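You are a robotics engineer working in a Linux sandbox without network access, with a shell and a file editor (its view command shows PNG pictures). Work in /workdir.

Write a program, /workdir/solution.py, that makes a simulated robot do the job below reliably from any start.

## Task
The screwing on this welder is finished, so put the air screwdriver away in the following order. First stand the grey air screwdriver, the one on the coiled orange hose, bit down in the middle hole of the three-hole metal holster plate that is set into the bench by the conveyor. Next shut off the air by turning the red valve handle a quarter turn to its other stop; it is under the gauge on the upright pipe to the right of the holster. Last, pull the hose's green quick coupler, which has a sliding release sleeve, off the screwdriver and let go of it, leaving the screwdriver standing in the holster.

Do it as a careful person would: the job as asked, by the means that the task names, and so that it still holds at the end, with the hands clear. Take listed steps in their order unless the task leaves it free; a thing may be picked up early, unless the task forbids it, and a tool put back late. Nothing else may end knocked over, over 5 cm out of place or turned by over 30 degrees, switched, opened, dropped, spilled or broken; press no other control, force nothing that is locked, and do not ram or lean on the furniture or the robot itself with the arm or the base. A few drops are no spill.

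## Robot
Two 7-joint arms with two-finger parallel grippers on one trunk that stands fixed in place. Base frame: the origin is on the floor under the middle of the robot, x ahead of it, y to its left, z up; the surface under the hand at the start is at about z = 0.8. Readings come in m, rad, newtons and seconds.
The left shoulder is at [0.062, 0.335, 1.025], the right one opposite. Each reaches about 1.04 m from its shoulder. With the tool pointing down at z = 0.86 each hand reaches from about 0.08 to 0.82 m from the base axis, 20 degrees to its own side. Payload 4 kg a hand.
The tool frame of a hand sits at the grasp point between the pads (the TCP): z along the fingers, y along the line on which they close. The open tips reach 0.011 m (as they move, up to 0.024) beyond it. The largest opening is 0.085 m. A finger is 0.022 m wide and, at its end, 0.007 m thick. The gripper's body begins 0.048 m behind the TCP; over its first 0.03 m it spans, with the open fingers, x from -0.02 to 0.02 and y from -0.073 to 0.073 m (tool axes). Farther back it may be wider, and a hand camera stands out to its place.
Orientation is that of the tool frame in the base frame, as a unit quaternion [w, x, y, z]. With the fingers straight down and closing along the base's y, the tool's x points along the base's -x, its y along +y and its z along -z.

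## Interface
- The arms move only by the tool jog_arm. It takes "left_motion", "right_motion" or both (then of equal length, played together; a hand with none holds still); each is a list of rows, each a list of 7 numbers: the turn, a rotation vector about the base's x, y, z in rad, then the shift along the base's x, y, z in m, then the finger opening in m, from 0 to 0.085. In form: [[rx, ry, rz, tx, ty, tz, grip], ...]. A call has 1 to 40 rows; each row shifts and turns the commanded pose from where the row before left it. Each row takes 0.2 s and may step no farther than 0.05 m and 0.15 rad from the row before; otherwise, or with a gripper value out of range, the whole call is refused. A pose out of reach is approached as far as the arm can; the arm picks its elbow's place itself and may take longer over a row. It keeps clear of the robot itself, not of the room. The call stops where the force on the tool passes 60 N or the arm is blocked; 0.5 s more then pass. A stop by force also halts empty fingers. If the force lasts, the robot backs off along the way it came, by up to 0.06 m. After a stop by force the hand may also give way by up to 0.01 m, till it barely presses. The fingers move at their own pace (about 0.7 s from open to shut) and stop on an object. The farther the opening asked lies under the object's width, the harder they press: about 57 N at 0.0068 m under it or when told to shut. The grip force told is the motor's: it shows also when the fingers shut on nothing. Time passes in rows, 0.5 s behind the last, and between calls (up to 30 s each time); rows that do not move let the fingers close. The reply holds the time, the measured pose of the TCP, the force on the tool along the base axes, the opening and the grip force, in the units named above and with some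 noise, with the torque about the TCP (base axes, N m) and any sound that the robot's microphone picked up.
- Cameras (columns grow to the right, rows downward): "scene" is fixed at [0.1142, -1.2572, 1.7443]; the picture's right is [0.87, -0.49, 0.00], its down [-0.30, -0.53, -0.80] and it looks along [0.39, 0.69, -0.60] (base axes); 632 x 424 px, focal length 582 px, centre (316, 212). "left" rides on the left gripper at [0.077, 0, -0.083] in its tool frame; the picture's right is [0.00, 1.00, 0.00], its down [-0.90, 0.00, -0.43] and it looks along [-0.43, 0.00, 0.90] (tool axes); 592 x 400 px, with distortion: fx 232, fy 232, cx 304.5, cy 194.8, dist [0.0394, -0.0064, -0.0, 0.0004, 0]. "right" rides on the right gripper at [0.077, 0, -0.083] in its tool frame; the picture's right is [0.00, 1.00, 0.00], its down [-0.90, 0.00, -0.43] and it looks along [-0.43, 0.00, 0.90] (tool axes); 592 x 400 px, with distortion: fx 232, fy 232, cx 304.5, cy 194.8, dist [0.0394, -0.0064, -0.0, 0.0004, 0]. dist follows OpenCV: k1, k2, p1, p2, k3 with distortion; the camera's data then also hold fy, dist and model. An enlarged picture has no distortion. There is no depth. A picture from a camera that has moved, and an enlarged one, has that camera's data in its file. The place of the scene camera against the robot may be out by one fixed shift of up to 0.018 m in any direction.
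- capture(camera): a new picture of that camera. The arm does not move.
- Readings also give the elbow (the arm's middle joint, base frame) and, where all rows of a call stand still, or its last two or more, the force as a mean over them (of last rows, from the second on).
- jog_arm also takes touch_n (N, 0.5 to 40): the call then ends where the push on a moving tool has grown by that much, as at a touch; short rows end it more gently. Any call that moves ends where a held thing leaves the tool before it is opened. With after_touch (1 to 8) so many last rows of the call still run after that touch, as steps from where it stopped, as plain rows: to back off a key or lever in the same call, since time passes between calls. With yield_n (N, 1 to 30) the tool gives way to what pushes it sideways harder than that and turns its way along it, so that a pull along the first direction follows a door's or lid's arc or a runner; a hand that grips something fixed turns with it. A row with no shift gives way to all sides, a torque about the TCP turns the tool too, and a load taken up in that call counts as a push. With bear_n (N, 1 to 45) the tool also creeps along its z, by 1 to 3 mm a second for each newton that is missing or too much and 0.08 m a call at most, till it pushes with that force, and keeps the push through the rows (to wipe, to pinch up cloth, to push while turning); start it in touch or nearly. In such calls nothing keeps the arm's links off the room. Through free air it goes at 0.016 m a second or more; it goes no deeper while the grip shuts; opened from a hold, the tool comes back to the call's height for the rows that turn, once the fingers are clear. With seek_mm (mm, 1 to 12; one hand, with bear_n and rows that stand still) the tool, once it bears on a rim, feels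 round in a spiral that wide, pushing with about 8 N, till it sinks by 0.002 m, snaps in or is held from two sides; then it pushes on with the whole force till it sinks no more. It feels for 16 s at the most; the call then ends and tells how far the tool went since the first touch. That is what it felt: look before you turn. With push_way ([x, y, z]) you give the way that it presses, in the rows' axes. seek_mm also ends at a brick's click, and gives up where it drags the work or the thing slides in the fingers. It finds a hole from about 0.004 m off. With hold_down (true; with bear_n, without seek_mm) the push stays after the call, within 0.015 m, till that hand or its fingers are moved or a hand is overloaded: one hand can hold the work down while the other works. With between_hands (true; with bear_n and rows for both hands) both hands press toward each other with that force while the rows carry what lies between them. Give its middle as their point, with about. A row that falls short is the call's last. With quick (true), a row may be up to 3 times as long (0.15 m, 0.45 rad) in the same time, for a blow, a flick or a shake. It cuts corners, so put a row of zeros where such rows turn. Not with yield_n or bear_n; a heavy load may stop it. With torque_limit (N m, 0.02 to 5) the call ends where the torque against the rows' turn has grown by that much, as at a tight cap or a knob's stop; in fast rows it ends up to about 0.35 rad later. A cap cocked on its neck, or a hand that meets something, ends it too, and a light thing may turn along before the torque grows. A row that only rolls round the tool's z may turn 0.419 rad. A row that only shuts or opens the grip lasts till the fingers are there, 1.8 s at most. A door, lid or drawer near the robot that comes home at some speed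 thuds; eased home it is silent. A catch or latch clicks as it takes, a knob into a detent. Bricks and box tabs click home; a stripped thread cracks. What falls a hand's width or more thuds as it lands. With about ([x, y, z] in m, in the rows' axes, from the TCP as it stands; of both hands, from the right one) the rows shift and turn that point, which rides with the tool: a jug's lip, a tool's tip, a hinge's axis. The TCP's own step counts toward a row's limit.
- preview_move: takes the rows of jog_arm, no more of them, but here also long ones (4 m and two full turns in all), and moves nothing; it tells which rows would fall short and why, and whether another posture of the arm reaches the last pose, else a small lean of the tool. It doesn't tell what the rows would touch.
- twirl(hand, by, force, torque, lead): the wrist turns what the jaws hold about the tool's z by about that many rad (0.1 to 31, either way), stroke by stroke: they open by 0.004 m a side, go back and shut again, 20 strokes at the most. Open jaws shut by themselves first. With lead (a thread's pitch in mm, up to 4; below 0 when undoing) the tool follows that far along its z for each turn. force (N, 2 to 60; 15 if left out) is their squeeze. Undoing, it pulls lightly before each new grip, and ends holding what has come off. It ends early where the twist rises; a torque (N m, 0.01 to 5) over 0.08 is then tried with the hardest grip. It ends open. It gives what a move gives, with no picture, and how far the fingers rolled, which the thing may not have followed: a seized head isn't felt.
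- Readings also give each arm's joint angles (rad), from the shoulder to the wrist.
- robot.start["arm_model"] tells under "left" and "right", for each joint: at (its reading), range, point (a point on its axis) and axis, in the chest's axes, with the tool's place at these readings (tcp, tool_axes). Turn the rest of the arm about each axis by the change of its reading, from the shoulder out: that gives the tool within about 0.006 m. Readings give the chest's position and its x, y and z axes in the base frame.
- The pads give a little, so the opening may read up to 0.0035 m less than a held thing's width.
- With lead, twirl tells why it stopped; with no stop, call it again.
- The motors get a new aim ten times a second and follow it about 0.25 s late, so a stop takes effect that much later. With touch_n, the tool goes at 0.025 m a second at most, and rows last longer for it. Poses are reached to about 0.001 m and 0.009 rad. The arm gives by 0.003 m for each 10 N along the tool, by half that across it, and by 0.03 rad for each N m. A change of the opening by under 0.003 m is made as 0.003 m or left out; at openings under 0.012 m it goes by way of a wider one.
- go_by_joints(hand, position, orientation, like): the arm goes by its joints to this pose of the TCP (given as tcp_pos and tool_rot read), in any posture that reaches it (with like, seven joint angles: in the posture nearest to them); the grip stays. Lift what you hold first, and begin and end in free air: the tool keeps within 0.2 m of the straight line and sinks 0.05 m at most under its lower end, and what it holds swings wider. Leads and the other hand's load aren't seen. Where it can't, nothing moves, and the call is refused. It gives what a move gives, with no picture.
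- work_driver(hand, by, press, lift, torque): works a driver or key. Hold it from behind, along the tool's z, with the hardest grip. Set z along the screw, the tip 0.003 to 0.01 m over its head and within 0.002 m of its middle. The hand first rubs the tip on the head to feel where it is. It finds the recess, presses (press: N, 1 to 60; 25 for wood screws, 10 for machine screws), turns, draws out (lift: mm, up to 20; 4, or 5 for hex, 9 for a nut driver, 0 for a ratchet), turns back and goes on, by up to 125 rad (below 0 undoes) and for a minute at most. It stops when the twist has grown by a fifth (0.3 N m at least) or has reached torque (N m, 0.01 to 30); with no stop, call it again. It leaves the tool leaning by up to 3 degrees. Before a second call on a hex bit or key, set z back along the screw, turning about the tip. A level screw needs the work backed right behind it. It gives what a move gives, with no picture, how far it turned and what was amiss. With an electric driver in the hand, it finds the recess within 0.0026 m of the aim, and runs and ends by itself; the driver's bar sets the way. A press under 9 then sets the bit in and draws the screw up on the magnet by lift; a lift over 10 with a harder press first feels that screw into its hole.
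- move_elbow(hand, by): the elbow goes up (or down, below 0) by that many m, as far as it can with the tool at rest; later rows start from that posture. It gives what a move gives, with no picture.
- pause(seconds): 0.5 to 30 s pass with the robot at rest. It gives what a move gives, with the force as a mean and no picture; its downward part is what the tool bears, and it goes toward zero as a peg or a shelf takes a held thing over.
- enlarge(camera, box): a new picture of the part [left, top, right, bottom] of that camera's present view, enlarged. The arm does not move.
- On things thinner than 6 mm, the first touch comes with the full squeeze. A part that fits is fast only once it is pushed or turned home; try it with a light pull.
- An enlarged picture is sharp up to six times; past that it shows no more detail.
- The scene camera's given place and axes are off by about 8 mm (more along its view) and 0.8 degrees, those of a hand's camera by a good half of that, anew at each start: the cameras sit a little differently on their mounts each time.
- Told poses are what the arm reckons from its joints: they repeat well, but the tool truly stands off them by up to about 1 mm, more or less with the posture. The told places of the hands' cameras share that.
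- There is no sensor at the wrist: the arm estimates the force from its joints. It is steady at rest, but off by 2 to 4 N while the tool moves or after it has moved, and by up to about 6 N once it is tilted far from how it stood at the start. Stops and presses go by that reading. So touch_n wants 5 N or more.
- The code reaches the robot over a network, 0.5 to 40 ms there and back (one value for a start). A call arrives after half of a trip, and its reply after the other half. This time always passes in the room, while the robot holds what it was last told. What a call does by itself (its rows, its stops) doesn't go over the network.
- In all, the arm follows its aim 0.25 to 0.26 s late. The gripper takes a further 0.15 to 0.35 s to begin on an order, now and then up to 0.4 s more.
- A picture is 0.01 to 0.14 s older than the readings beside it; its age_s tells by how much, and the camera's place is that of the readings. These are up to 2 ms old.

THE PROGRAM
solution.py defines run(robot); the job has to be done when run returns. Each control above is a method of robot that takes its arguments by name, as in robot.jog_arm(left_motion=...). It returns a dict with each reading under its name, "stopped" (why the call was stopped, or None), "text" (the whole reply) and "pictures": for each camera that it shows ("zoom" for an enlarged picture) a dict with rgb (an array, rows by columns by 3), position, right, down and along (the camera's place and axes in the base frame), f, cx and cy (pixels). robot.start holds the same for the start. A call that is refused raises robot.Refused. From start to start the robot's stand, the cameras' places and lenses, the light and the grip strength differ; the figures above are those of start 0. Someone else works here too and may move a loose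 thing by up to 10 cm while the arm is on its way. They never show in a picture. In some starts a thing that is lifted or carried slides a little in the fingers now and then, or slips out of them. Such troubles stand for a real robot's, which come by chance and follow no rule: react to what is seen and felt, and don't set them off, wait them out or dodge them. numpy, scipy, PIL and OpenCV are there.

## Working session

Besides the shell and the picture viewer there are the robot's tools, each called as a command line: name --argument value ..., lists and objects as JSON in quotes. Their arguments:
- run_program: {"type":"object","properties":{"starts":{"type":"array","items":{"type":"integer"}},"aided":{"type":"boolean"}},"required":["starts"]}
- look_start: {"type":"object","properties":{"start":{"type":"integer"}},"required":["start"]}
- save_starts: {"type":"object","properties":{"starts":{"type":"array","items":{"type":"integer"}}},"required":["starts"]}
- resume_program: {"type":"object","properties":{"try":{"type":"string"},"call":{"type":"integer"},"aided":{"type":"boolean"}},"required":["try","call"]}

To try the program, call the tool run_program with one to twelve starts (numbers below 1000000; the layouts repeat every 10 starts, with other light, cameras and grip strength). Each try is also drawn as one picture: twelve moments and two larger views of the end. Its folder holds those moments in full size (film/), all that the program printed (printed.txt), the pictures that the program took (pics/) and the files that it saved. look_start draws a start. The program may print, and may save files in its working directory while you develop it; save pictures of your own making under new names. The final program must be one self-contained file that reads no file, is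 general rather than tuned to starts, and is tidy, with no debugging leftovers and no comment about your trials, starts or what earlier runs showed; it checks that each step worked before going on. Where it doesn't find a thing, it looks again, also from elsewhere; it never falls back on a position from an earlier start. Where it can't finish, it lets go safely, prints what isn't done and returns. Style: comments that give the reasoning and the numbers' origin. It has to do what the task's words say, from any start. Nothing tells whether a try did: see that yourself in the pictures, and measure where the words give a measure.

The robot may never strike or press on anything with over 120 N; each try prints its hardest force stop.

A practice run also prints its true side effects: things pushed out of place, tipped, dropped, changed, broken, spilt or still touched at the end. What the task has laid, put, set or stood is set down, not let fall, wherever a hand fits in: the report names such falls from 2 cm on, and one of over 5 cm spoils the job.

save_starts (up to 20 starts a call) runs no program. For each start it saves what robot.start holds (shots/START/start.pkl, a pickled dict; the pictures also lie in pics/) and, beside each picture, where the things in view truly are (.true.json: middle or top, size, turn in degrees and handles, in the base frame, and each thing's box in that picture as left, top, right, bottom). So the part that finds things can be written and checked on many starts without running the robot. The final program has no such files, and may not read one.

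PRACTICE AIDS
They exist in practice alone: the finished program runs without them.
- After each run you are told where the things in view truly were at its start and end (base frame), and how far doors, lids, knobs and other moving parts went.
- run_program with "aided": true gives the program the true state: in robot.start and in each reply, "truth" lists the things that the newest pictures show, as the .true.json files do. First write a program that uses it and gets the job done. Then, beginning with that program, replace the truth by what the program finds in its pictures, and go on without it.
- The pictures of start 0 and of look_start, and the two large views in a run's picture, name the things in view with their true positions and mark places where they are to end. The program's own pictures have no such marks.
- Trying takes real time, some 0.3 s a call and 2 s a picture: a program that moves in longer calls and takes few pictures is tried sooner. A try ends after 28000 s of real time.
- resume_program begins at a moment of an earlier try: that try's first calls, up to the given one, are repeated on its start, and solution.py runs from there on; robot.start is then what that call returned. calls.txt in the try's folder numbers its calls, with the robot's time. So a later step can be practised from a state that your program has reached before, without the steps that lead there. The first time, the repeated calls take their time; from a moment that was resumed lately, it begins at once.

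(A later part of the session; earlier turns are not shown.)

```bash
cd /workdir; sed -n 328,545p main.py
```

```text
    Gives the lever's sightings (view, pixel) and the body's place.
    """
    def things(pair, colour, least, most):
        for blobs in itertools.product(*(view.blobs(colour) for view in pair)):
            sightings = [(view, blob.mean(0)) for view, blob in zip(pair, blobs)]
            point, miss = triangulate(sightings)
            sizes = [np.sqrt(len(blob)) * view.scale(point) for view, blob in zip(pair, blobs)]
            if miss < 0.006 and point[2] > BENCH + 0.06 and all(least < s < most for s in sizes):
                yield point, sightings

    # The widest pair of views comes first: it gives the best depth.
    for pair in sorted(itertools.combinations(views, 2), key=lambda p: -np.linalg.norm(p[0].pos - p[1].pos)):
        for (red, sightings), (brass, _) in itertools.product(things(pair, 'red', 0.012, 0.045),
                                                              things(pair, 'brass', 0.02, 0.06)):
            if 0.05 < np.linalg.norm(red - brass) < 0.11 and abs(red[2] - brass[2]) < 0.025:
                return sightings, brass
    return None


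# ========================================================================== moving

class Arm:
    """One arm. It keeps the commanded pose, from which the robot counts its rows: under
    a load that is not the measured pose."""

    def __init__(self, job, name, rest, posture):
        self.job, self.name, self.rest, self.posture = job, name, rest, posture
        self.grip = OPEN
        self.settle()

    def read(self, key):
        return np.array(self.job.reply[f'{self.name}_{key}'])

    def measured(self):
        w, x, y, z = self.read('tool_rot')
        return self.read('tcp_pos'), Rotation.from_quat([x, y, z, w]).as_matrix()

    def settle(self):
        self.pos, self.rot = self.measured()

    def holds(self, widths):
        return self.grip == 0 and widths[0] < self.read('grip_width') < widths[1]

    def jog(self, rows, **options):
        """Run the rows; False if they were cut short, which resets the commanded pose."""
        for i in range(0, len(rows), 40):
            motion = [[*map(float, row), float(self.grip)] for row in rows[i:i + 40]]
            reply = self.job.reply = self.job.robot.jog_arm(**{f'{self.name}_motion': motion}, **options)
            if reply['stopped'] or 'out of reach' in reply['text']:
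                self.settle()
                return False
        return True

    def through(self, *poses, grip=None, step=0.04, turn=0.12, **options):
        """Go straight from pose to pose, by at most step (m) and turn (rad) a row."""
        if grip is not None:
            self.grip = grip
        rows = []
        for pos, rot in poses:
            shift = pos - self.pos
            spin = Rotation.from_matrix(rot @ self.rot.T).as_rotvec()
            n = int(max(np.linalg.norm(shift) / step, np.linalg.norm(spin) / turn)) + 1
            rows += [np.r_[spin, shift] / n] * n
            self.pos, self.rot = np.array(pos, float), rot
        return self.jog(rows, **options)

    def shift(self, by, **options):
        return self.through((self.pos + by, self.rot), **options)

        self.grip = opening
        self.jog([np.zeros(6)] * 2)

    def by_joints(self, pos, rot, like):
        """Go to a pose in free air in a chosen posture. Long jogs let the wrist drift to
        its limits, so each step begins with this."""
        x, y, z, w = map(float, Rotation.from_matrix(rot).as_quat())
        try:
            self.job.reply = self.job.robot.go_by_joints(
                hand=self.name, position=list(map(float, pos)), orientation=[w, x, y, z], like=like)
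            self.settle()
        except self.job.robot.Refused:
            self.through((pos, rot))

    def go_to_rest(self):
        """Rise above the work, then go over to the resting pose."""
        pos, rot = self.rest
        above = np.r_[(self.pos[:2] + pos[:2]) / 2, max(pos[2], self.pos[2])]
        self.through((above, self.rot), (pos, self.rot))
        self.by_joints(pos, rot, self.posture)


# ========================================================================= the job

class Job:
    def __init__(self, robot):
        self.robot, self.reply = robot, robot.start
        # Resting postures keep every joint far from its limits.
        self.right = Arm(self, 'right', (np.array(LOOKOUTS[0][0]), aim(*LOOKOUTS[0][1:])),
                         [0, 0, 0, 1.6, 0, 1.0, 0])
        self.left = Arm(self, 'left', (np.array([0.50, 0.30, 1.18]), aim(-35, 35)),
                        [0, 0.1, 0.1, 2.1, 1.5, -0.8, -1.0])
        self.mount = np.zeros(6)
        self.hole = None        # the middle hole
        self.valve = None       # see find_valve
        self.bed = None         # where the screwdriver lay (sleeve, axis): a free place

    # ---- Looking

    def picture(self):
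        return View(self.robot.capture(camera='right')['pictures']['right'], self.mount)

    def close_up(self, point, radius, whole=None):
        """An enlarged picture of what lies within radius of the point."""
        whole = whole or self.picture()
        size = np.array(whole.rgb.shape[1::-1])
        half = size / size[0] * np.clip(radius / whole.scale(point), size[0] / 12, size[0] / 2 - 1)
        middle = np.clip(whole.pixels(point), half, size - half)
        box = [int(v) for v in (*(middle - half), *(middle + half))]
        return View(self.robot.enlarge(camera='right', box=box)['pictures']['zoom'], self.mount)

    def face(self, point, az, dip, distance, below=7):
        """Put the camera that far from the point, which then lies `below` degrees under
        the tool's axis: 7 is in the clear half of the picture, over the fingers."""
        rot = aim(az, dip)
        self.right.through((point - distance * aim(az, dip + below)[:, 2] - rot @ CAMERA, rot), grip=OPEN)

    def search(self, find, what):
        """Look from one lookout after another until find sees it."""
        for pos, az, dip in LOOKOUTS:
            self.right.through((np.array(pos), aim(az, dip)), grip=OPEN)
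            view = self.picture()
            found = find(view)
            if found is not None:
                return found, view
        raise Unfinished(f'{what} is not to be seen')

    def survey(self):
        """Find the holster and the valve, and calibrate the camera on the holster."""
        self.left.go_to_rest()
        self.right.go_to_rest()
        holes, view = self.search(find_holes, 'the holster')
        views, sightings = [], []
        # Angles as far apart as the bench allows. The last of the first three is nearly
        # the pose of the holstering, so the result is best there; the others are spares.
        for angle in [None, (0, 85, 0.32), (-40, 60, 0.38), (-70, 20, 0.33, 45),
                      (-60, 40, 0.42), (-20, 70, 0.36)]:
            if angle:
                self.face(holes[1], *angle)
                view = self.picture()
            views.append(view)
            close = self.close_up(holes[1], 0.11, view)
            found = find_holes(close)
            if found is not None:
                sightings.append((close, found))
            if len(sightings) == 4:
                break
        if len(sightings) < 3:
            raise Unfinished('the holster could not be measured')
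        self.mount, holes = calibrate(sightings)
        self.hole = holes[1]
        for view in views:
            view.correct(self.mount)
        self.valve = find_valve(views)
        if self.valve is None:
            self.valve, _ = self.search(lambda view: views.append(view) or find_valve(views), 'the valve')

    # ---- Step 1: the screwdriver goes into the holster

    def holster_driver(self):
        for _ in range(6):      # it may be moved before the grip, or slip out after it
            if self.pick_up() and self.carry() and self.insert() and self.standing() is not None:
                return
            self.let_go()
        raise Unfinished('the screwdriver would not go into the holster')

    def pick_up(self):
        arm = self.right
        (sleeve, axis), view = self.search(spot_driver, 'the screwdriver')
        middle = sleeve + GRIP_AT * axis
        views = [self.close_up(middle, 0.2, view)]
        self.face(middle, azimuth(middle - RIGHT_SHOULDER) - 25, 65, 0.37)
        views.append(self.close_up(middle, 0.2))
        on_bench = self.hole + BODY_RADIUS * UP
        sleeve, axis = fit_driver(views, sleeve, axis, 0.008, 4, [(0, on_bench, UP), (SHOULDER, on_bench, UP)])
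        if not shows_driver(views[1], sleeve, axis):
            return False

        def look_again(view):
            """Its pose from close by, at the heights found; None if it has been moved."""
            heights = [(s, sleeve + s * axis, UP) for s in (0, SHOULDER)]
            now = fit_driver([view], sleeve, axis, 0.004, 2, heights)
            if shows_driver(view, *now) and np.linalg.norm(now[0] + GRIP_AT * now[1] - middle) < 0.01:
                return now

        # The fingers open only 0.009 a side, and come in from the side of the hose and
        # of the robot: the welder's foot is right beside the screwdriver.
        middle = sleeve + GRIP_AT * axis
        rot, inward = from_above(middle, axis)
        arm.through(pinching(middle + 0.03 * (inward - axis), rot, 0.10), grip=0.054)
        found = look_again(self.close_up(sleeve + 0.05 * axis, 0.16))
        if found is None:
            return False
        sleeve, axis = found
        middle = sleeve + GRIP_AT * axis
        rot, inward = from_above(middle, axis)
        arm.through(pinching(middle, rot, 0.06))
        arm.through(pinching(middle, rot), step=0.01, touch_n=10)
        if np.linalg.norm(arm.pos - pinching(middle, rot)[0]) > 0.008 or look_again(self.picture()) is None:
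            return False
        arm.set_grip(0)
        if not arm.holds(BODY_WIDTH):
            arm.set_grip(0.054)
            return False
        self.bed = self.bed or (sleeve, axis)
        # Straight up first, then away from the welder and from what lies at the bit.
        return (arm.shift(0.04 * UP + 0.01 * inward, step=0.01)
```

```bash
cd /workdir; sed -n 312,328p main.py; cat main.py dev/hook.py > solution.py
```

```text
            off = (sleeves + along * axes - point) @ direction
            score -= 0.04 * off ** 2 / (off ** 2 + 0.005 ** 2)
        best = x[np.argsort(-score)[:40]]
        mean, cov = best.mean(0), 0.7 * np.cov(best.T) + 0.3 * cov
    sleeves, axes = poses(mean[None])
    return sleeves[0], axes[0]


def shows_driver(view, sleeve, axis):
    """Whether the coupled screwdriver really is in that pose."""
    e = evidence(view, sleeve[None], axis[None])
    return e['sleeve'][0] > 0.4 and e['outline'][0] > 0.3


def find_valve(views):
    """The level red lever beside a brass body, above the bench, seen in two of the views.
```

run_program --starts '[9,10,11,12,13,14]' --aided true

```text
start 9: the program ran to its end; ended at 211 s after 103 calls; force stops 0; side effects: none; picture: runs/014_start9/film.png
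truly, at the start (base frame, m): air screwdriver middle [0.74, -0.081, 0.819], turned 23.0 degrees; driver holster top [0.62, -0.395, 0.755], turned -90.0 degrees; red air valve middle [0.586, -0.603, 0.94], turned to 90.0 degrees (shut 0.0, open 90.0); green quick coupler middle [0.787, -0.18, 0.818], turned 23.0 degrees; first spare panel arc force wire connector middle [0.277, -0.535, 1.054], turned -136.0 degrees; first spare panel lamp wire connector middle [0.26, -0.488, 1.009], turned -117.0 degrees; first spare panel lamp twisted wires middle [0.257, -0.522, 1.002]; first spare panel arc force twisted wires middle [0.265, -0.55, 1.018]; first spare panel current twisted wires middle [0.231, -0.566, 1.015]; first spare panel meter twisted wires middle [0.29, -0.61, 1.044]; first spare panel current wire connector middle [0.227, -0.602, 1.022], turned -109.0 degrees; first spare panel arc force knob middle [0.264, -0.582, 0.96], turned to 0.0 degrees (shut -135.0, open 135.0); bare chassis fan rotor middle [0.434, -0.526, 0.923], turned to -0.0 degrees (shut 0.0, open 360.0); first spare panel current knob middle [0.197, -0.582, 0.96], turned to 0.0 degrees (shut -135.0, open 135.0); current knob middle [0.787, -0.046, 0.96], turned to 0.0 degrees (shut -135.0, open 135.0); current wire connector middle [0.819, -0.064, 1.022], turned -105.0 degrees
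truly, at the end (base frame, m): air screwdriver middle [0.621, -0.396, 0.835], turned 92.0 degrees; driver holster top [0.62, -0.395, 0.755], turned -90.0 degrees; red air valve middle [0.586, -0.65, 0.987], turned to -0.0 degrees (shut 0.0, open 90.0); green quick coupler middle [0.766, -0.136, 0.813], turned -16.0 degrees; first spare panel arc force wire connector middle [0.277, -0.535, 1.054], turned -136.0 degrees; first spare panel lamp wire connector middle [0.26, -0.488, 1.009], turned -117.0 degrees; first spare panel lamp twisted wires middle [0.257, -0.522, 1.002]; first spare panel arc force twisted wires middle [0.265, -0.55, 1.018]; first spare panel meter twisted wires middle [0.29, -0.61, 1.044]; bare chassis fan rotor middle [0.434, -0.526, 0.923], turned to -0.0 degrees (shut 0.0, open 360.0); first spare panel current twisted wires middle [0.231, -0.566, 1.015]; gauge needle middle [0.587, -0.654, 1.092], turned to -0.0 degrees (shut 0.0, open 163.0); first spare panel current wire connector middle [0.227, -0.602, 1.022], turned -109.0 degrees; first spare panel meter wire connector middle [0.367, -0.687, 1.06], turned 164.0 degrees; first spare panel arc force knob middle [0.264, -0.582, 0.96], turned to 0.0 degrees (shut -135.0, open 135.0); driver direction switch middle [0.624, -0.37, 0.89], turned to 0.0 degrees (shut 0.0, open 90.0)
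truly, parts that move: red air valve turns from 0 (shut) to 90 (open) degrees: 90 at the start, -0 to 90 on the way, -0 at the end; first spare panel arc force knob turns from -135 (shut) to 135 (open) degrees: 0 at the start, 0 to 0 on the way, 0 at the end; bare chassis fan rotor turns from 0 (shut) to 360 (open) degrees: -0 at the start, -0 to -0 on the way, -0 at the end; first spare panel current knob turns from -135 (shut) to 135 (open) degrees: 0 at the start, 0 to 0 on the way, 0 at the end; current knob turns from -135 (shut) to 135 (open) degrees: 0 at the start, 0 to 0 on the way, 0 at the end; gauge needle turns from 0 (shut) to 163 (open) degrees: 162 at the start, -0 to 162 on the way, -0 at the end; bare chassis breaker toggle turns from -25 (shut) to 25 (open) degrees: -25 at the start, -25 to -25 on the way, -25 at the end; right pallet stop turns from 0 (shut) to 175 (open) degrees: -0 at the start, -0 to -0 on the way, -0 at the end

start 10: the program ran to its end; ended at 192 s after 92 calls; force stops 0; side effects: none; picture: runs/014_start10/film.png
truly, at the start (base frame, m): air screwdriver middle [0.74, -0.181, 0.819], turned 23.0 degrees; driver holster top [0.62, -0.495, 0.755], turned -90.0 degrees; red air valve middle [0.586, -0.703, 0.94], turned to 90.0 degrees (shut 0.0, open 90.0); green quick coupler middle [0.788, -0.28, 0.818], turned 23.0 degrees; first spare panel lamp wire connector middle [0.26, -0.588, 1.009], turned -117.0 degrees; first spare panel arc force wire connector middle [0.278, -0.635, 1.054], turned -136.0 degrees; first spare panel lamp twisted wires middle [0.257, -0.622, 1.002]; first spare panel arc force twisted wires middle [0.265, -0.649, 1.018]; first spare panel current twisted wires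 middle [0.231, -0.666, 1.015]; first spare panel meter twisted wires middle [0.29, -0.71, 1.044]; bare chassis fan rotor middle [0.434, -0.626, 0.923], turned to -0.0 degrees (shut 0.0, open 360.0); first spare panel current wire connector middle [0.227, -0.702, 1.022], turned -109.0 degrees; first spare panel arc force knob middle [0.264, -0.682, 0.96], turned to 0.0 degrees (shut -135.0, open 135.0); first spare panel current knob middle [0.197, -0.682, 0.96], turned to 0.0 degrees (shut -135.0, open 135.0); hex bolt middle [0.545, 0.345, 0.808], turned -109.0 degrees; brass nut middle [0.54, 0.33, 0.807], turned -80.0 degrees
truly, at the end (base frame, m): air screwdriver middle [0.622, -0.498, 0.835], turned 112.0 degrees; driver holster top [0.62, -0.495, 0.755], turned -90.0 degrees; red air valve middle [0.586, -0.75, 0.987], turned to -0.0 degrees (shut 0.0, open 90.0); green quick coupler middle [0.764, -0.238, 0.813], turned -16.0 degrees; first spare panel lamp wire connector middle [0.26, -0.588, 1.009], turned -117.0 degrees; first spare panel arc force wire connector middle [0.278, -0.635, 1.054], turned -136.0 degrees; brass nut middle [0.54, 0.33, 0.807], turned -80.0 degrees; hex bolt middle [0.545, 0.345, 0.808], turned -109.0 degrees; hex bolt middle [0.56, 0.325, 0.808], turned -74.0 degrees; red bolt tray middle [0.569, 0.338, 0.811], turned -91.0 degrees; hex bolt middle [0.58, 0.346, 0.808], turned 155.0 degrees; brass nut middle [0.569, 0.353, 0.807], turned 172.0 degrees; hex bolt middle [0.595, 0.335, 0.808], turned 149.0 degrees; first spare panel lamp twisted wires middle [0.257, -0.622, 1.002]; first spare panel arc force twisted wires middle [0.265, -0.649, 1.018]; spade terminal middle [0.607, 0.263, 0.803], turned 135.0 degrees
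truly, parts that move: red air valve turns from 0 (shut) to 90 (open) degrees: 90 at the start, -0 to 90 on the way, -0 at the end; bare chassis fan rotor turns from 0 (shut) to 360 (open) degrees: -0 at the start, -0 to -0 on the way, -0 at the end; first spare panel arc force knob turns from -135 (shut) to 135 (open) degrees: 0 at the start, 0 to 0 on the way, 0 at the end; first spare panel current knob turns from -135 (shut) to 135 (open) degrees: 0 at the start, 0 to 0 on the way, 0 at the end; bare chassis breaker toggle turns from -25 (shut) to 25 (open) degrees: -25 at the start, -25 to -25 on the way, -25 at the end; right pallet stop turns from 0 (shut) to 175 (open) degrees: -0 at the start, -0 to -0 on the way, -0 at the end; driver direction switch turns from 0 (shut) to 90 (open) degrees: 0 at the start, 0 to 0 on the way, 0 at the end; coupler sleeve slides from 0 (shut) to 4 (open) mm: -0 at the start, -0 to 4 on the way, -0 at the end

start 11: the program ran to its end; ended at 224 s after 108 calls; force stops 0; side effects: none; picture: runs/014_start11/film.png
truly, at the start (base frame, m): air screwdriver middle [0.74, -0.081, 0.819], turned 23.0 degrees; red air valve middle [0.586, -0.603, 0.94], turned to 90.0 degrees (shut 0.0, open 90.0); green quick coupler middle [0.787, -0.18, 0.818], turned 23.0 degrees; first spare panel arc force wire connector middle [0.277, -0.535, 1.054], turned -136.0 degrees; first spare panel lamp wire connector middle [0.26, -0.488, 1.009], turned -117.0 degrees; first spare panel arc force twisted wires middle [0.265, -0.55, 1.018]; first spare panel meter twisted wires middle [0.29, -0.61, 1.044]; first spare panel lamp twisted wires middle [0.257, -0.522, 1.002]; bare chassis fan rotor middle [0.434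, -0.526, 0.923], turned to -0.0 degrees (shut 0.0, open 360.0); first spare panel meter wire connector middle [0.367, -0.687, 1.06], turned 164.0 degrees; first spare panel current twisted wires middle [0.231, -0.566, 1.015]; first spare panel current wire connector middle [0.227, -0.602, 1.022], turned -109.0 degrees; first spare panel arc force knob middle [0.264, -0.582, 0.96], turned to 0.0 degrees (shut -135.0, open 135.0); first spare panel current knob middle [0.197, -0.582, 0.96], turned to 0.0 degrees (shut -135.0, open 135.0); bare chassis middle [0.428, -0.66, 0.91], turned -90.0 degrees; bare chassis breaker toggle middle [0.435, -0.501, 0.838], turned to -25.0 degrees (shut -25.0, open 25.0)
truly, at the end (base frame, m): air screwdriver middle [0.622, -0.397, 0.835], turned 100.0 degrees; driver holster top [0.62, -0.395, 0.755], turned -90.0 degrees; red air valve middle [0.586, -0.65, 0.987], turned to -0.0 degrees (shut 0.0, open 90.0); green quick coupler middle [0.765, -0.135, 0.813], turned -17.0 degrees; first spare panel arc force wire connector middle [0.277, -0.535, 1.054], turned -136.0 degrees; first spare panel lamp wire connector middle [0.26, -0.488, 1.009], turned -117.0 degrees; first spare panel lamp twisted wires middle [0.257, -0.522, 1.002]; first spare panel arc force twisted wires middle [0.265, -0.55, 1.018]; first spare panel meter twisted wires middle [0.29, -0.61, 1.044]; bare chassis fan rotor middle [0.434, -0.526, 0.923], turned to -0.0 degrees (shut 0.0, open 360.0); first spare panel current twisted wires middle [0.231, -0.566, 1.015]; gauge needle middle [0.587, -0.654, 1.092], turned to -0.0 degrees (shut 0.0, open 163.0); first spare panel current wire connector middle [0.227, -0.602, 1.022], turned -109.0 degrees; first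 spare panel meter wire connector middle [0.367, -0.687, 1.06], turned 164.0 degrees; first spare panel arc force knob middle [0.264, -0.582, 0.96], turned to 0.0 degrees (shut -135.0, open 135.0); driver direction switch middle [0.621, -0.37, 0.89], turned to 0.0 degrees (shut 0.0, open 90.0)
truly, parts that move: red air valve turns from 0 (shut) to 90 (open) degrees: 90 at the start, -0 to 90 on the way, -0 at the end; bare chassis fan rotor turns from 0 (shut) to 360 (open) degrees: -0 at the start, -0 to -0 on the way, -0 at the end; first spare panel arc force knob turns from -135 (shut) to 135 (open) degrees: 0 at the start, 0 to 0 on the way, 0 at the end; first spare panel current knob turns from -135 (shut) to 135 (open) degrees: 0 at the start, 0 to 0 on the way, 0 at the end; bare chassis breaker toggle turns from -25 (shut) to 25 (open) degrees: -25 at the start, -25 to -25 on the way, -25 at the end; gauge needle turns from 0 (shut) to 163 (open) degrees: 162 at the start, -0 to 162 on the way, -0 at the end; right pallet stop turns from 0 (shut) to 175 (open) degrees: -0 at the start, -0 to -0 on the way, -0 at the end; coupler sleeve slides from 0 (shut) to 4 (open) mm: -0 at the start, -0 to 4 on the way, -0 at the end

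start 12: the program ran to its end; ended at 197 s after 102 calls; force stops 0; side effects: none; picture: runs/014_start12/film.png
truly, at the start (base frame, m): air screwdriver middle [0.74, -0.131, 0.819], turned 23.0 degrees; driver holster top [0.62, -0.445, 0.755], turned -90.0 degrees; red air valve middle [0.586, -0.653, 0.94], turned to 90.0 degrees (shut 0.0, open 90.0); green quick coupler middle [0.787, -0.23, 0.818], turned 23.0 degrees; first spare panel lamp wire connector middle [0.26, -0.538, 1.009], turned -117.0 degrees; first spare panel arc force wire connector middle [0.277, -0.585, 1.054], turned -136.0 degrees; first spare panel lamp twisted wires middle [0.257, -0.572, 1.002]; first spare panel arc force twisted wires middle [0.265, -0.6, 1.018]; first spare panel current twisted wires middle [0.231, -0.616, 1.015]; bare chassis fan rotor middle [0.434, -0.576, 0.923], turned to -0.0 degrees (shut 0.0, open 360.0); first spare panel meter twisted wires middle [0.29, -0.66, 1.044]; first spare panel arc force knob middle [0.264, -0.632, 0.96], turned to 0.0 degrees (shut -135.0, open 135.0); bare chassis breaker toggle middle [0.435, -0.551, 0.838], turned to -25.0 degrees (shut -25.0, open 25.0); front panel middle [0.23, -0.612, 0.905], turned -90.0 degrees; bare chassis middle [0.428, -0.71, 0.91], turned -90.0 degrees; brass nut middle [0.54, 0.38, 0.807], turned -80.0 degrees
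truly, at the end (base frame, m): air screwdriver middle [0.621, -0.446, 0.835], turned 104.0 degrees; driver holster top [0.62, -0.445, 0.755], turned -90.0 degrees; red air valve middle [0.586, -0.7, 0.987], turned to -0.0 degrees (shut 0.0, open 90.0); green quick coupler middle [0.765, -0.181, 0.813], turned -18.0 degrees; first spare panel arc force wire connector middle [0.277, -0.585, 1.054], turned -136.0 degrees; first spare panel lamp wire connector middle [0.26, -0.538, 1.009], turned -117.0 degrees; first spare panel lamp twisted wires middle [0.257, -0.572, 1.002]; first spare panel arc force twisted wires middle [0.265, -0.6, 1.018]; bare chassis fan rotor middle [0.434, -0.576, 0.923], turned to -0.0 degrees (shut 0.0, open 360.0); first spare panel meter twisted wires middle [0.29, -0.66, 1.044]; brass nut middle [0.54, 0.38, 0.807], turned -80.0 degrees; hex bolt middle [0.56, 0.375, 0.808], turned -74.0 degrees; first spare panel current twisted wires middle [0.231, -0.616, 1.015]; hex bolt middle [0.545, 0.395, 0.808], turned -109.0 degrees; red bolt tray middle [0.569, 0.388, 0.811], turned -91.0 degrees; hex bolt middle [0.58, 0.396, 0.808], turned 155.0 degrees
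truly, parts that move: red air valve turns from 0 (shut) to 90 (open) degrees: 90 at the start, -0 to 90 on the way, -0 at the end; bare chassis fan rotor turns from 0 (shut) to 360 (open) degrees: -0 at the start, -0 to -0 on the way, -0 at the end; first spare panel arc force knob turns from -135 (shut) to 135 (open) degrees: 0 at the start, 0 to 0 on the way, 0 at the end; bare chassis breaker toggle turns from -25 (shut) to 25 (open) degrees: -25 at the start, -25 to -25 on the way, -25 at the end; gauge needle turns from 0 (shut) to 163 (open) degrees: 162 at the start, -0 to 162 on the way, -0 at the end; right pallet stop turns from 0 (shut) to 175 (open) degrees: -0 at the start, -0 to -0 on the way, -0 at the end; driver direction switch turns from 0 (shut) to 90 (open) degrees: 0 at the start, 0 to 0 on the way, 0 at the end; coupler sleeve slides from 0 (shut) to 4 (open) mm: -0 at the start, -0 to 4 on the way, -0 at the end

start 13: the program ran to its end; ended at 201 s after 96 calls; force stops 0; side effects: none; picture: runs/014_start13/film.png
truly, at the start (base frame, m): air screwdriver middle [0.74, -0.181, 0.819], turned 23.0 degrees; driver holster top [0.62, -0.495, 0.755], turned -90.0 degrees; red air valve middle [0.586, -0.703, 0.94], turned to 90.0 degrees (shut 0.0, open 90.0); green quick coupler middle [0.787, -0.28, 0.818], turned 23.0 degrees; first spare panel arc force wire connector middle [0.277, -0.635, 1.054], turned -136.0 degrees; first spare panel lamp wire connector middle [0.26, -0.588, 1.009], turned -117.0 degrees; bare chassis fan rotor middle [0.434, -0.626, 0.923], turned to -0.0 degrees (shut 0.0, open 360.0); first spare panel arc force twisted wires middle [0.265, -0.65, 1.018]; first spare panel lamp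 twisted wires middle [0.257, -0.622, 1.002]; first spare panel meter twisted wires middle [0.29, -0.71, 1.044]; first spare panel current wire connector middle [0.227, -0.702, 1.022], turned -109.0 degrees; bare chassis breaker toggle middle [0.435, -0.601, 0.838], turned to -25.0 degrees (shut -25.0, open 25.0); bare chassis middle [0.428, -0.76, 0.91], turned -90.0 degrees; first spare panel current knob middle [0.197, -0.682, 0.96], turned to 0.0 degrees (shut -135.0, open 135.0); current twisted wires middle [0.82, -0.128, 1.015]; front panel middle [0.23, -0.662, 0.905], turned -90.0 degrees
truly, at the end (base frame, m): air screwdriver middle [0.622, -0.499, 0.835], turned 121.0 degrees; driver holster top [0.62, -0.495, 0.755], turned -90.0 degrees; red air valve middle [0.586, -0.75, 0.987], turned to -0.0 degrees (shut 0.0, open 90.0); green quick coupler middle [0.767, -0.234, 0.813], turned -17.0 degrees; first spare panel lamp wire connector middle [0.26, -0.588, 1.009], turned -117.0 degrees; first spare panel arc force wire connector middle [0.277, -0.635, 1.054], turned -136.0 degrees; brass nut middle [0.54, 0.33, 0.807], turned -80.0 degrees; hex bolt middle [0.545, 0.345, 0.808], turned -109.0 degrees; hex bolt middle [0.56, 0.325, 0.808], turned -74.0 degrees; red bolt tray middle [0.569, 0.338, 0.811], turned -91.0 degrees; hex bolt middle [0.58, 0.346, 0.808], turned 155.0 degrees; brass nut middle [0.569, 0.353, 0.807], turned 172.0 degrees; hex bolt middle [0.595, 0.335, 0.808], turned 149.0 degrees; first spare panel lamp twisted wires middle [0.257, -0.622, 1.002]; first spare panel arc force twisted wires middle [0.265, -0.65, 1.018]; spade terminal middle [0.607, 0.263, 0.803], turned 135.0 degrees
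truly, parts that move: red air valve turns from 0 (shut) to 90 (open) degrees: 90 at the start, -0 to 90 on the way, -0 at the end; bare chassis fan rotor turns from 0 (shut) to 360 (open) degrees: -0 at the start, -0 to -0 on the way, -0 at the end; bare chassis breaker toggle turns from -25 (shut) to 25 (open) degrees: -25 at the start, -25 to -25 on the way, -25 at the end; first spare panel current knob turns from -135 (shut) to 135 (open) degrees: 0 at the start, 0 to 0 on the way, 0 at the end; right pallet stop turns from 0 (shut) to 175 (open) degrees: -0 at the start, -0 to -0 on the way, -0 at the end; coupler sleeve slides from 0 (shut) to 4 (open) mm: -0 at the start, -0 to 4 on the way, -0 at the end; driver direction switch turns from 0 (shut) to 90 (open) degrees: 0 at the start, 0 to 0 on the way, 0 at the end; current knob turns from -135 (shut) to 135 (open) degrees: 0 at the start, 0 to 0 on the way, 0 at the end

start 14: the program ran to its end; ended at 194 s after 100 calls; force stops 0; side effects: none; picture: runs/014_start14/film.png
truly, at the start (base frame, m): air screwdriver middle [0.74, -0.081, 0.819], turned 23.0 degrees; red air valve middle [0.586, -0.603, 0.94], turned to 90.0 degrees (shut 0.0, open 90.0); green quick coupler middle [0.787, -0.18, 0.818], turned 23.0 degrees; first spare panel arc force wire connector middle [0.277, -0.535, 1.054], turned -136.0 degrees; first spare panel lamp wire connector middle [0.26, -0.488, 1.009], turned -117.0 degrees; first spare panel arc force twisted wires middle [0.265, -0.55, 1.018]; first spare panel lamp twisted wires middle [0.257, -0.522, 1.002]; first spare panel meter twisted wires middle [0.29, -0.61, 1.044]; first spare panel current twisted wires middle [0.231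, -0.566, 1.015]; first spare panel current wire connector middle [0.227, -0.602, 1.022], turned -109.0 degrees; first spare panel arc force knob middle [0.264, -0.582, 0.96], turned to 0.0 degrees (shut -135.0, open 135.0); first spare panel meter wire connector middle [0.367, -0.687, 1.06], turned 164.0 degrees; bare chassis fan rotor middle [0.434, -0.526, 0.923], turned to -0.0 degrees (shut 0.0, open 360.0); first spare panel current knob middle [0.197, -0.582, 0.96], turned to 0.0 degrees (shut -135.0, open 135.0); brass nut middle [0.54, 0.43, 0.807], turned -80.0 degrees; hex bolt middle [0.545, 0.445, 0.808], turned -109.0 degrees
truly, at the end (base frame, m): air screwdriver middle [0.621, -0.397, 0.835], turned 93.0 degrees; driver holster top [0.62, -0.395, 0.755], turned -90.0 degrees; red air valve middle [0.586, -0.65, 0.987], turned to -0.0 degrees (shut 0.0, open 90.0); green quick coupler middle [0.766, -0.142, 0.813], turned -14.0 degrees; first spare panel arc force wire connector middle [0.277, -0.535, 1.054], turned -136.0 degrees; first spare panel lamp wire connector middle [0.26, -0.488, 1.009], turned -117.0 degrees; first spare panel lamp twisted wires middle [0.257, -0.522, 1.002]; first spare panel arc force twisted wires middle [0.265, -0.55, 1.018]; first spare panel meter twisted wires middle [0.29, -0.61, 1.044]; bare chassis fan rotor middle [0.434, -0.526, 0.923], turned to -0.0 degrees (shut 0.0, open 360.0); first spare panel current twisted wires middle [0.231, -0.566, 1.015]; gauge needle middle [0.587, -0.654, 1.092], turned to -0.0 degrees (shut 0.0, open 163.0); first spare panel current wire connector middle [0.227, -0.602, 1.022], turned -109.0 degrees; first spare panel arc force knob middle [0.264, -0.582, 0.96], turned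 to 0.0 degrees (shut -135.0, open 135.0); driver direction switch middle [0.624, -0.37, 0.89], turned to 0.0 degrees (shut 0.0, open 90.0); sleeved lead connector middle [0.612, 0.289, 0.803], turned 163.0 degrees
truly, parts that move: red air valve turns from 0 (shut) to 90 (open) degrees: 90 at the start, -0 to 90 on the way, -0 at the end; first spare panel arc force knob turns from -135 (shut) to 135 (open) degrees: 0 at the start, 0 to 0 on the way, 0 at the end; bare chassis fan rotor turns from 0 (shut) to 360 (open) degrees: -0 at the start, -0 to -0 on the way, -0 at the end; first spare panel current knob turns from -135 (shut) to 135 (open) degrees: 0 at the start, 0 to 0 on the way, 0 at the end; bare chassis breaker toggle turns from -25 (shut) to 25 (open) degrees: -25 at the start, -25 to -25 on the way, -25 at the end; gauge needle turns from 0 (shut) to 163 (open) degrees: 162 at the start, -0 to 162 on the way, -0 at the end; right pallet stop turns from 0 (shut) to 175 (open) degrees: -0 at the start, -0 to -0 on the way, -0 at the end; coupler sleeve slides from 0 (shut) to 4 (open) mm: -0 at the start, -0 to 4 on the way, -0 at the end
```

```bash
cd /workdir; sed -E "s/holster_driver\///; s/'//g; s/ +/ /g; s/array//g" runs/014_start11/printed.txt | cut -c1-210
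```

```text
1 survey/go_to_rest l 0.4997 0.3005 1.1799 |F -0 0 0 |w 0.0851 |j 0.0 0.3 -0.1 1.0 0.0 1.8 3.1 
2 survey/go_to_rest/by_joints l 0.5003 0.3004 1.1806 |F -1 -1 1 |w 0.0851 |j -0.2 -0.1 0.2 2.0 2.2 -1.0 -1.6 
3 survey/go_to_rest r 0.4198 -0.3500 1.2205 |F 0 -1 -2 |w 0.0851 |j 0.4 0.1 0.6 1.2 -0.1 1.9 -3.0 
4 survey/go_to_rest/by_joints r 0.4201 -0.3498 1.2201 |F 1 -2 -1 |w 0.0851 |j -0.2 -0.3 -0.0 1.7 -0.1 1.1 0.1 
5 survey/search r 0.4200 -0.3505 1.2201 |F 0 -3 -0 |w 0.0851 |j -0.2 -0.3 -0.0 1.7 -0.1 1.1 0.1 
 T [0.74, -0.081, 0.819] 23.0 90 None
8 survey/face r 0.5762 -0.3967 1.0305 |F 1 0 -0 |w 0.0851 |j -0.1 0.5 -0.0 1.3 -0.0 1.3 0.1 
 T [0.74, -0.081, 0.819] 23.0 90 None
11 survey/face r 0.5007 -0.2855 1.0400 |F 1 -1 -1 |w 0.0851 |j 0.8 0.2 0.4 1.9 0.5 0.9 -1.3 
 T [0.74, -0.081, 0.819] 23.0 90 None
14 survey/face r 0.6041 -0.3139 0.9979 |F 0 -1 2 |w 0.0851 |j 0.9 0.9 0.6 1.5 0.8 1.2 -2.1 
 T [0.74, -0.081, 0.819] 23.0 90 [0.78, -0.163, 0.818]
17 survey/face r 0.4979 -0.1607 0.9953 |F 1 -0 0 |w 0.0851 |j 1.2 0.6 0.5 1.6 0.6 1.3 -2.1 
 T [0.74, -0.081, 0.819] 23.0 90 [0.78, -0.163, 0.818]
 > calibrate (([-4.4, 6. , 12.3]), ([ 0.25, 0.32, -0.04]), ([ 0.6262, -0.3942, 0.8031]), 4)
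 > find_valve ((([ 0.5826, -0.5967, 0.9364]), np.float64(0.002758907808411892)), ([ 0.6251, -0.6523, 0.9421]))
Done: finding the holster and the valve.
20 pick_up/search r 0.4195 -0.3500 1.2190 |F -0 -1 -1 |w 0.0851 |j 1.4 -0.6 0.6 1.7 0.7 1.4 -0.7 
 T [0.74, -0.081, 0.819] 23.0 90 None
 > spot_driver (([ 0.7854, -0.1583, 0.818 ]), ([-0.4067, 0.9135, 0. ]))
23 pick_up/face r 0.6067 -0.0769 1.0628 |F 1 -0 -1 |w 0.0851 |j 1.2 0.6 1.1 1.3 -0.4 1.1 -0.3 
 T [0.74, -0.081, 0.819] 23.0 90 None
 > fit_driver (([ 0.7826, -0.1614, 0.8227]), ([-23.1, 52.4, 0.4]), [{o: 0.49, b: 0.42, s: 0.87, h: 1.0}, {o: 0.54, b: 0.46, s: 0.98, h: 1.0}])
26 pick_up r 0.7395 -0.1749 0.9274 |F 0 -3 -1 |w 0.0543 |j 0.2 1.1 0.7 0.5 -1.0 1.7 -1.0 
 T [0.74, -0.081, 0.819] 23.0 90 [0.78, -0.163, 0.818]
 > fit_driver (([ 0.7826, -0.1646, 0.8234]), ([-23. , 52.5, -0.3]), [{o: 0.49, b: 0.47, s: 1.0, h: 0.0}])
29 pick_up r 0.7547 -0.1242 0.8896 |F 1 -2 -3 |w 0.0543 |j 0.2 1.2 0.7 0.4 -1.0 1.6 -1.1 
30 pick_up r 0.7536 -0.1014 0.8337 |F 2 -2 -2 |w 0.0543 |j 0.3 1.3 0.8 0.5 -1.1 1.5 -1.1 
 T [0.74, -0.081, 0.819] 23.0 90 [0.78, -0.163, 0.818]
 > fit_driver (([ 0.7819, -0.1628, 0.8235]), ([-22.8, 52.5, 0.6]), [{o: 0.47, b: 0.51, s: 1.0, h: 0.0}])
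32 pick_up/set_grip r 0.7534 -0.1020 0.8333 |F -1 -5 -1 |w 0.0359 |j 0.3 1.3 0.8 0.5 -1.1 1.5 -1.1 
33 pick_up r 0.7446 -0.1056 0.8739 |F 1 -3 -8 |w 0.0359 |j 0.3 1.2 0.8 0.5 -1.1 1.6 -1.1 
34 pick_up r 0.7315 -0.1759 0.9339 |F 2 -1 -9 |w 0.0359 |j 0.2 1.1 0.8 0.6 -1.0 1.7 -1.0 
35 carry r 0.6674 -0.2501 1.0527 |F -0 -1 -9 |w 0.0355 |j 0.1 1.0 0.8 0.4 -1.0 2.0 -1.1 
36 carry r 0.6233 -0.3833 1.0269 |F 1 -1 -6 |w 0.0355 |j 1.1 1.3 1.6 1.6 -0.2 0.8 -1.2 
 T [0.624, -0.4, 1.001] 91.0 1 [0.629, -0.4, 1.092]
 > fit_driver (([ 0.6294, -0.3914, 1.0954]), ([ -0.8, 0.9, -57.3]), [{o: 0.44, b: 0.44, s: 0.99, h: 0.0}, {o: 0.4, b: 0.48, s: 0.0, h: 0.0}])
 > fit_driver (([ 0.6294, -0.3914, 1.0953]), ([ -0.8, 0.9, -57.3]), [{o: 0.45, b: 0.44, s: 0.99, h: 0.0}, {o: 0.4, b: 0.48, s: 0.0, h: 0.0}])
 > fit_driver (([ 0.6295, -0.392 , 1.0951]), ([ -0.8, 1.2, -57.3]), [{o: 0.44, b: 0.43, s: 1.0, h: 0.0}, {o: 0.39, b: 0.48, s: 0.0, h: 0.0}])
39 insert r 0.6219 -0.3869 1.0005 |F 1 -1 -5 |w 0.0355 |j 1.1 1.3 1.5 1.6 -0.2 0.8 -1.3 
 T [0.622, -0.404, 0.975] 91.0 1 [0.628, -0.403, 1.066]
 > fit_driver (([ 0.6281, -0.3944, 1.0693]), ([ -0.7, -0.6, -57.3]), [{o: 0.48, b: 0.44, s: 1.0, h: 0.0}, {o: 0.38, b: 0.47, s: 0.0, h: 0.0}])
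 > fit_driver (([ 0.6281, -0.3945, 1.0693]), ([ -0.7, -0.6, -57.3]), [{o: 0.47, b: 0.43, s: 1.0, h: 0.0}, {o: 0.38, b: 0.46, s: 0.0, h: 0.0}])
 > fit_driver (([ 0.6281, -0.3951, 1.0692]), ([ -0.7, -0.5, -57.3]), [{o: 0.47, b: 0.42, s: 1.0, h: 0.0}, {o: 0.38, b: 0.45, s: 0.0, h: 0.0}])
42 insert r 0.6223 -0.3851 1.0004 |F 2 -2 -6 |w 0.0355 |j 1.1 1.3 1.5 1.6 -0.2 0.8 -1.3 
43 insert r 0.6227 -0.3855 0.9261 |F 3 0 -2 |w 0.0355 |j 1.1 1.4 1.5 1.6 -0.3 0.7 -1.3 [stopped in row 9 (right hand): the force on the tool changed by as much as was asked; the commanded pose now l]
44 insert r 0.6226 -0.3824 0.8966 |F 2 -1 -4 |w 0.0355 |j 1.1 1.5 1.4 1.6 -0.3 0.7 -1.4 [the right tool went since the first touch: [-0.0002, 0.0024, -0.0295], stopped in row 3 (right hand): it sank and bears a
45 insert r 0.6224 -0.3826 1.0008 |F 2 -2 -8 |w 0.0352 |j 1.1 1.3 1.5 1.6 -0.2 0.8 -1.3 
 T [0.622, -0.398, 0.972] 93.0 4 [0.63, -0.404, 1.063]
 > fit_driver (([ 0.6309, -0.3962, 1.0659]), ([ -2.4, 3.7, -57.1]), [{o: 0.48, b: 0.51, s: 1.0, h: 0.0}, {o: 0.41, b: 0.54, s: 0.0, h: 0.0}])
 > fit_driver (([ 0.6308, -0.3961, 1.0659]), ([ -2.3, 3.7, -57.1]), [{o: 0.48, b: 0.51, s: 1.0, h: 0.0}, {o: 0.41, b: 0.55, s: 0.0, h: 0.0}])
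 > fit_driver (([ 0.6306, -0.3954, 1.0658]), ([ -2.4, 3.9, -57.1]), [{o: 0.49, b: 0.55, s: 1.0, h: 0.0}, {o: 0.41, b: 0.58, s: 0.0, h: 0.0}])
48 insert r 0.6228 -0.3846 1.0039 |F 1 -0 -7 |w 0.0352 |j 1.1 1.4 1.6 1.6 -0.2 0.8 -1.3 
 T [0.623, -0.402, 0.977] 93.0 1 [0.629, -0.401, 1.068]
 > fit_driver (([ 0.6298, -0.3934, 1.0702]), ([ -1.1, -0.7, -57.3]), [{o: 0.48, b: 0.47, s: 1.0, h: 0.0}, {o: 0.43, b: 0.55, s: 0.0, h: 0.0}])
 > fit_driver (([ 0.6298, -0.3934, 1.0702]), ([ -1.1, -0.7, -57.3]), [{o: 0.48, b: 0.47, s: 1.0, h: 0.0}, {o: 0.43, b: 0.55, s: 0.0, h: 0.0}])
 > fit_driver (([ 0.6298, -0.3934, 1.0702]), ([ -1.1, -0.7, -57.3]), [{o: 0.48, b: 0.47, s: 1.0, h: 0.0}, {o: 0.43, b: 0.55, s: 0.0, h: 0.0}])
51 insert r 0.6218 -0.3837 1.0034 |F 3 -0 -7 |w 0.0352 |j 1.1 1.4 1.6 1.6 -0.2 0.8 -1.3 
52 insert r 0.6222 -0.3841 0.8978 |F 2 0 -4 |w 0.0352 |j 1.1 1.6 1.5 1.6 -0.3 0.8 -1.4 [stopped in row 13 (right hand): the force on the tool changed by as much as was asked; the commanded pose now ]
53 insert r 0.6237 -0.3790 0.8626 |F 1 -0 -4 |w 0.0352 |j 1.1 1.6 1.4 1.6 -0.3 0.8 -1.5 [the right tool went since the first touch: [0.0016, 0.0045, -0.0352], stopped in row 3 (right hand): it sank and bears ag
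54 insert/set_grip r 0.6237 -0.3790 0.8627 |F 2 1 1 |w 0.0597 |j 1.1 1.6 1.4 1.6 -0.3 0.8 -1.5 
55 insert r 0.5927 -0.2848 0.8928 |F 4 -0 0 |w 0.0597 |j 1.3 1.6 1.4 1.5 -0.2 1.0 -1.5 
 T [0.621, -0.393, 0.835] 65.0 0 [0.625, -0.395, 0.926]
 > fit_driver (([ 0.6269, -0.3895, 0.929 ]), ([ -0.2, -1.4, -57.3]), [{o: 0.42, b: 0.43, s: 0.99, h: 0.0}])
Done: standing the screwdriver in the holster.
58 shut_valve/go_to_rest r 0.4208 -0.3496 1.2208 |F 3 -0 0 |w 0.0597 |j 1.7 1.0 2.0 1.8 0.2 1.0 -1.1 
59 shut_valve/go_to_rest/by_joints r 0.4200 -0.3495 1.2199 |F 0 -2 -0 |w 0.0597 |j -0.2 -0.3 -0.0 1.7 -0.1 1.1 0.1 
60 shut_valve/by_joints r 0.5028 -0.5064 1.1468 |F -0 -0 0 |w 0.0597 |j -0.6 -0.1 -0.6 2.0 1.0 0.7 -1.4 
61 shut_valve/red_patch r 0.5034 -0.5063 1.1468 |F 0 -0 1 |w 0.0851 |j -0.6 -0.1 -0.6 2.0 1.0 0.7 -1.4 
 T [0.621, -0.393, 0.835] 65.0 0 [0.625, -0.395, 0.926]
64 shut_valve r 0.5802 -0.4909 1.0350 |F 3 2 -0 |w 0.0352 |j -0.3 0.6 -0.6 1.3 1.0 1.5 -2.0 
65 shut_valve r 0.5814 -0.5608 0.9512 |F 2 2 0 |w 0.0352 |j -0.4 0.7 -0.5 1.5 1.1 1.3 -2.1 
66 shut_valve/set_grip r 0.5805 -0.5609 0.9509 |F 1 2 1 |w 0.0080 |j -0.4 0.7 -0.5 1.5 1.1 1.3 -2.1 
67 shut_valve r 0.5805 -0.6280 1.0224 |F -4 15 -10 |w 0.0080 |j -0.2 0.8 -0.3 1.5 1.4 1.5 -2.3 
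68 shut_valve r 0.5805 -0.6280 1.0224 |F 2 2 -5 |w 0.0080 |j -0.2 0.8 -0.3 1.5 1.4 1.5 -2.3 [stopped in row 5 (right hand): the force on the tool changed by as much as was asked; the commanded pose now l]
69 shut_valve r 0.5805 -0.6281 1.0224 |F 3 2 -4 |w 0.0080 |j -0.2 0.8 -0.3 1.5 1.4 1.5 -2.3 
70 shut_valve/set_grip r 0.5805 -0.6281 1.0224 |F 2 0 -0 |w 0.0355 |j -0.2 0.8 -0.3 1.5 1.4 1.5 -2.3 
71 shut_valve r 0.5032 -0.5076 1.1472 |F 2 -1 0 |w 0.0355 |j -0.5 -0.1 -0.4 2.0 1.0 0.7 -1.4 
72 shut_valve/red_patch r 0.5033 -0.5068 1.1462 |F 2 -1 -1 |w 0.0851 |j -0.5 -0.1 -0.4 2.0 1.1 0.7 -1.5 
 T [0.621, -0.393, 0.835] 65.0 0 [0.625, -0.395, 0.926]
Done: shutting off the air.
75 uncouple/go_to_rest r 0.4201 -0.3504 1.2200 |F 2 -2 1 |w 0.0851 |j -0.3 -0.2 -0.8 1.9 0.8 1.2 -1.4 
76 uncouple/go_to_rest/by_joints r 0.4199 -0.3490 1.2200 |F 1 -2 0 |w 0.0851 |j -0.1 -0.3 -0.0 1.7 -0.1 1.1 0.1 
77 uncouple/grip_sleeve/face r 0.4473 -0.3471 1.0574 |F -0 -2 -0 |w 0.0851 |j -0.5 -0.2 -0.5 2.2 0.2 0.4 -0.5 
 T [0.621, -0.393, 0.835] 65.0 0 [0.625, -0.395, 0.926]
 > fit_driver (([ 0.6264, -0.3941, 0.9294]), ([ -1.3, 0.4, -57.3]), [{o: 0.48, b: 0.61, s: 0.74, h: 1.0}])
80 uncouple/grip_sleeve r 0.5686 -0.3798 1.0132 |F 1 -1 -2 |w 0.0623 |j -0.5 0.2 -0.6 2.0 0.7 0.5 -0.8 
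81 uncouple/grip_sleeve r 0.6188 -0.3930 0.9401 |F -1 -1 -1 |w 0.0623 |j -0.3 0.4 -0.4 1.9 1.0 0.3 -1.1 
82 uncouple/grip_sleeve/set_grip r 0.6187 -0.3936 0.9400 |F -2 -2 -1 |w 0.0253 |j -0.3 0.4 -0.4 1.9 1.0 0.3 -1.1 
83 uncouple/grip_sleeve r 0.6197 -0.3981 0.9393 |F -0 -3 1 |w 0.0253 |j -1.0 0.8 -1.2 1.8 0.8 0.5 -0.0 
84 uncouple/hold_body/by_joints l 0.5358 -0.0941 1.0545 |F -2 0 -1 |w 0.0851 |j 0.2 0.5 -0.3 1.9 1.2 -0.7 -0.7 
85 uncouple/hold_body l 0.5981 -0.2999 0.8820 |F -1 0 2 |w 0.0564 |j 0.5 1.1 -0.2 1.4 1.0 -0.7 -0.4 
86 uncouple/hold_body l 0.6234 -0.3834 0.8594 |F -2 2 1 |w 0.0564 |j 0.6 1.3 -0.3 1.0 1.1 -0.5 -0.6 
87 uncouple/hold_body/set_grip l 0.6241 -0.3824 0.8589 |F 1 -2 1 |w 0.0359 |j 0.6 1.3 -0.3 1.0 1.1 -0.5 -0.6 
88 uncouple/hold_body l 0.6239 -0.3824 0.8588 |F -5 7 14 |w 0.0359 |j 0.6 1.3 -0.3 1.0 1.1 -0.5 -0.6 
89 uncouple/pull r 0.6193 -0.3994 0.9432 |F 2 -5 -14 |w 0.0249 |j -1.0 0.8 -1.2 1.8 0.8 0.5 -0.0 
90 uncouple/pull r 0.6191 -0.4002 0.9452 |F 2 -6 -24 |w 0.0249 |j -1.0 0.8 -1.2 1.8 0.8 0.5 -0.0 
91 uncouple/pull r 0.6195 -0.3976 0.9633 |F 2 -4 -2 |w 0.0249 |j -1.1 0.8 -1.2 1.8 0.8 0.6 -0.0 [heard: pop]
92 uncouple/pull r 0.6396 -0.3976 0.9993 |F 0 -1 -3 |w 0.0249 |j -1.0 0.8 -1.3 1.7 0.7 0.7 0.0 
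93 uncouple/release_body l 0.6236 -0.3852 0.8586 |F -1 2 2 |w 0.0359 |j 0.6 1.3 -0.3 1.0 1.1 -0.6 -0.5 
94 uncouple/release_body/set_grip l 0.6237 -0.3852 0.8586 |F -0 2 2 |w 0.0560 |j 0.6 1.3 -0.3 1.0 1.1 -0.6 -0.5 
95 uncouple/release_body l 0.5931 -0.2830 0.8854 |F -1 0 1 |w 0.0560 |j 0.5 1.1 -0.3 1.4 0.9 -0.7 -0.3 
96 uncouple/release_body l 0.5131 -0.0317 1.0845 |F -0 -1 1 |w 0.0560 |j 0.1 0.2 -0.3 2.1 1.1 -0.5 -0.7 
97 uncouple/release_body/go_to_rest l 0.4999 0.3005 1.1799 |F -3 -1 1 |w 0.0560 |j -0.5 0.1 0.1 1.9 2.0 -1.4 -1.2 
98 uncouple/release_body/go_to_rest/by_joints l 0.4997 0.3000 1.1801 |F -2 -2 0 |w 0.0560 |j -0.4 -0.1 0.0 1.9 2.1 -1.0 -1.6 
99 uncouple/lay_down r 0.7628 -0.1418 0.8906 |F -1 -4 0 |w 0.0249 |j 0.0 1.3 -0.7 0.3 0.3 1.6 -1.4 
100 uncouple/lay_down r 0.7623 -0.1233 0.8322 |F 1 -3 -2 |w 0.0249 |j 0.0 1.3 -0.8 0.4 0.4 1.4 -1.4 [stopped in row 4 (right hand): the force on the tool changed by as much as was asked; the commanded pose now 
101 uncouple/lay_down/set_grip r 0.7612 -0.1231 0.8322 |F 1 -2 -2 |w 0.0583 |j 0.0 1.3 -0.8 0.4 0.4 1.4 -1.4 
102 uncouple/lay_down r 0.7262 -0.1753 0.9250 |F 1 -2 -1 |w 0.0583 |j -0.1 1.1 -0.8 0.6 0.3 1.5 -1.4 
103 uncouple/check_end/face r 0.5092 -0.1934 1.0149 |F 1 -0 -1 |w 0.0851 |j 0.5 0.6 -0.4 1.6 1.0 1.6 -2.3 
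 T [0.622, -0.397, 0.835] 100.0 0 [0.76, -0.117, 0.813]
 T [0.622, -0.397, 0.835] 100.0 0 [0.76, -0.117, 0.813]
 > fit_driver (([ 0.6113, -0.3831, 0.9288]), ([ 7.6, -5.7, -56.5]), [{o: 0.35, b: 0.39, s: 0.0, h: 0.0}])
Done: pulling off the coupler.
107 go_to_rest r 0.4185 -0.3501 1.2204 |F 0 1 -1 |w 0.0851 |j 0.3 -0.0 -0.4 1.7 0.9 1.6 -1.7 
108 go_to_rest/by_joints r 0.4199 -0.3500 1.2197 |F -0 -2 -0 |w 0.0851 |j -0.2 -0.3 -0.0 1.7 -0.1 1.1 0.1 
 
```

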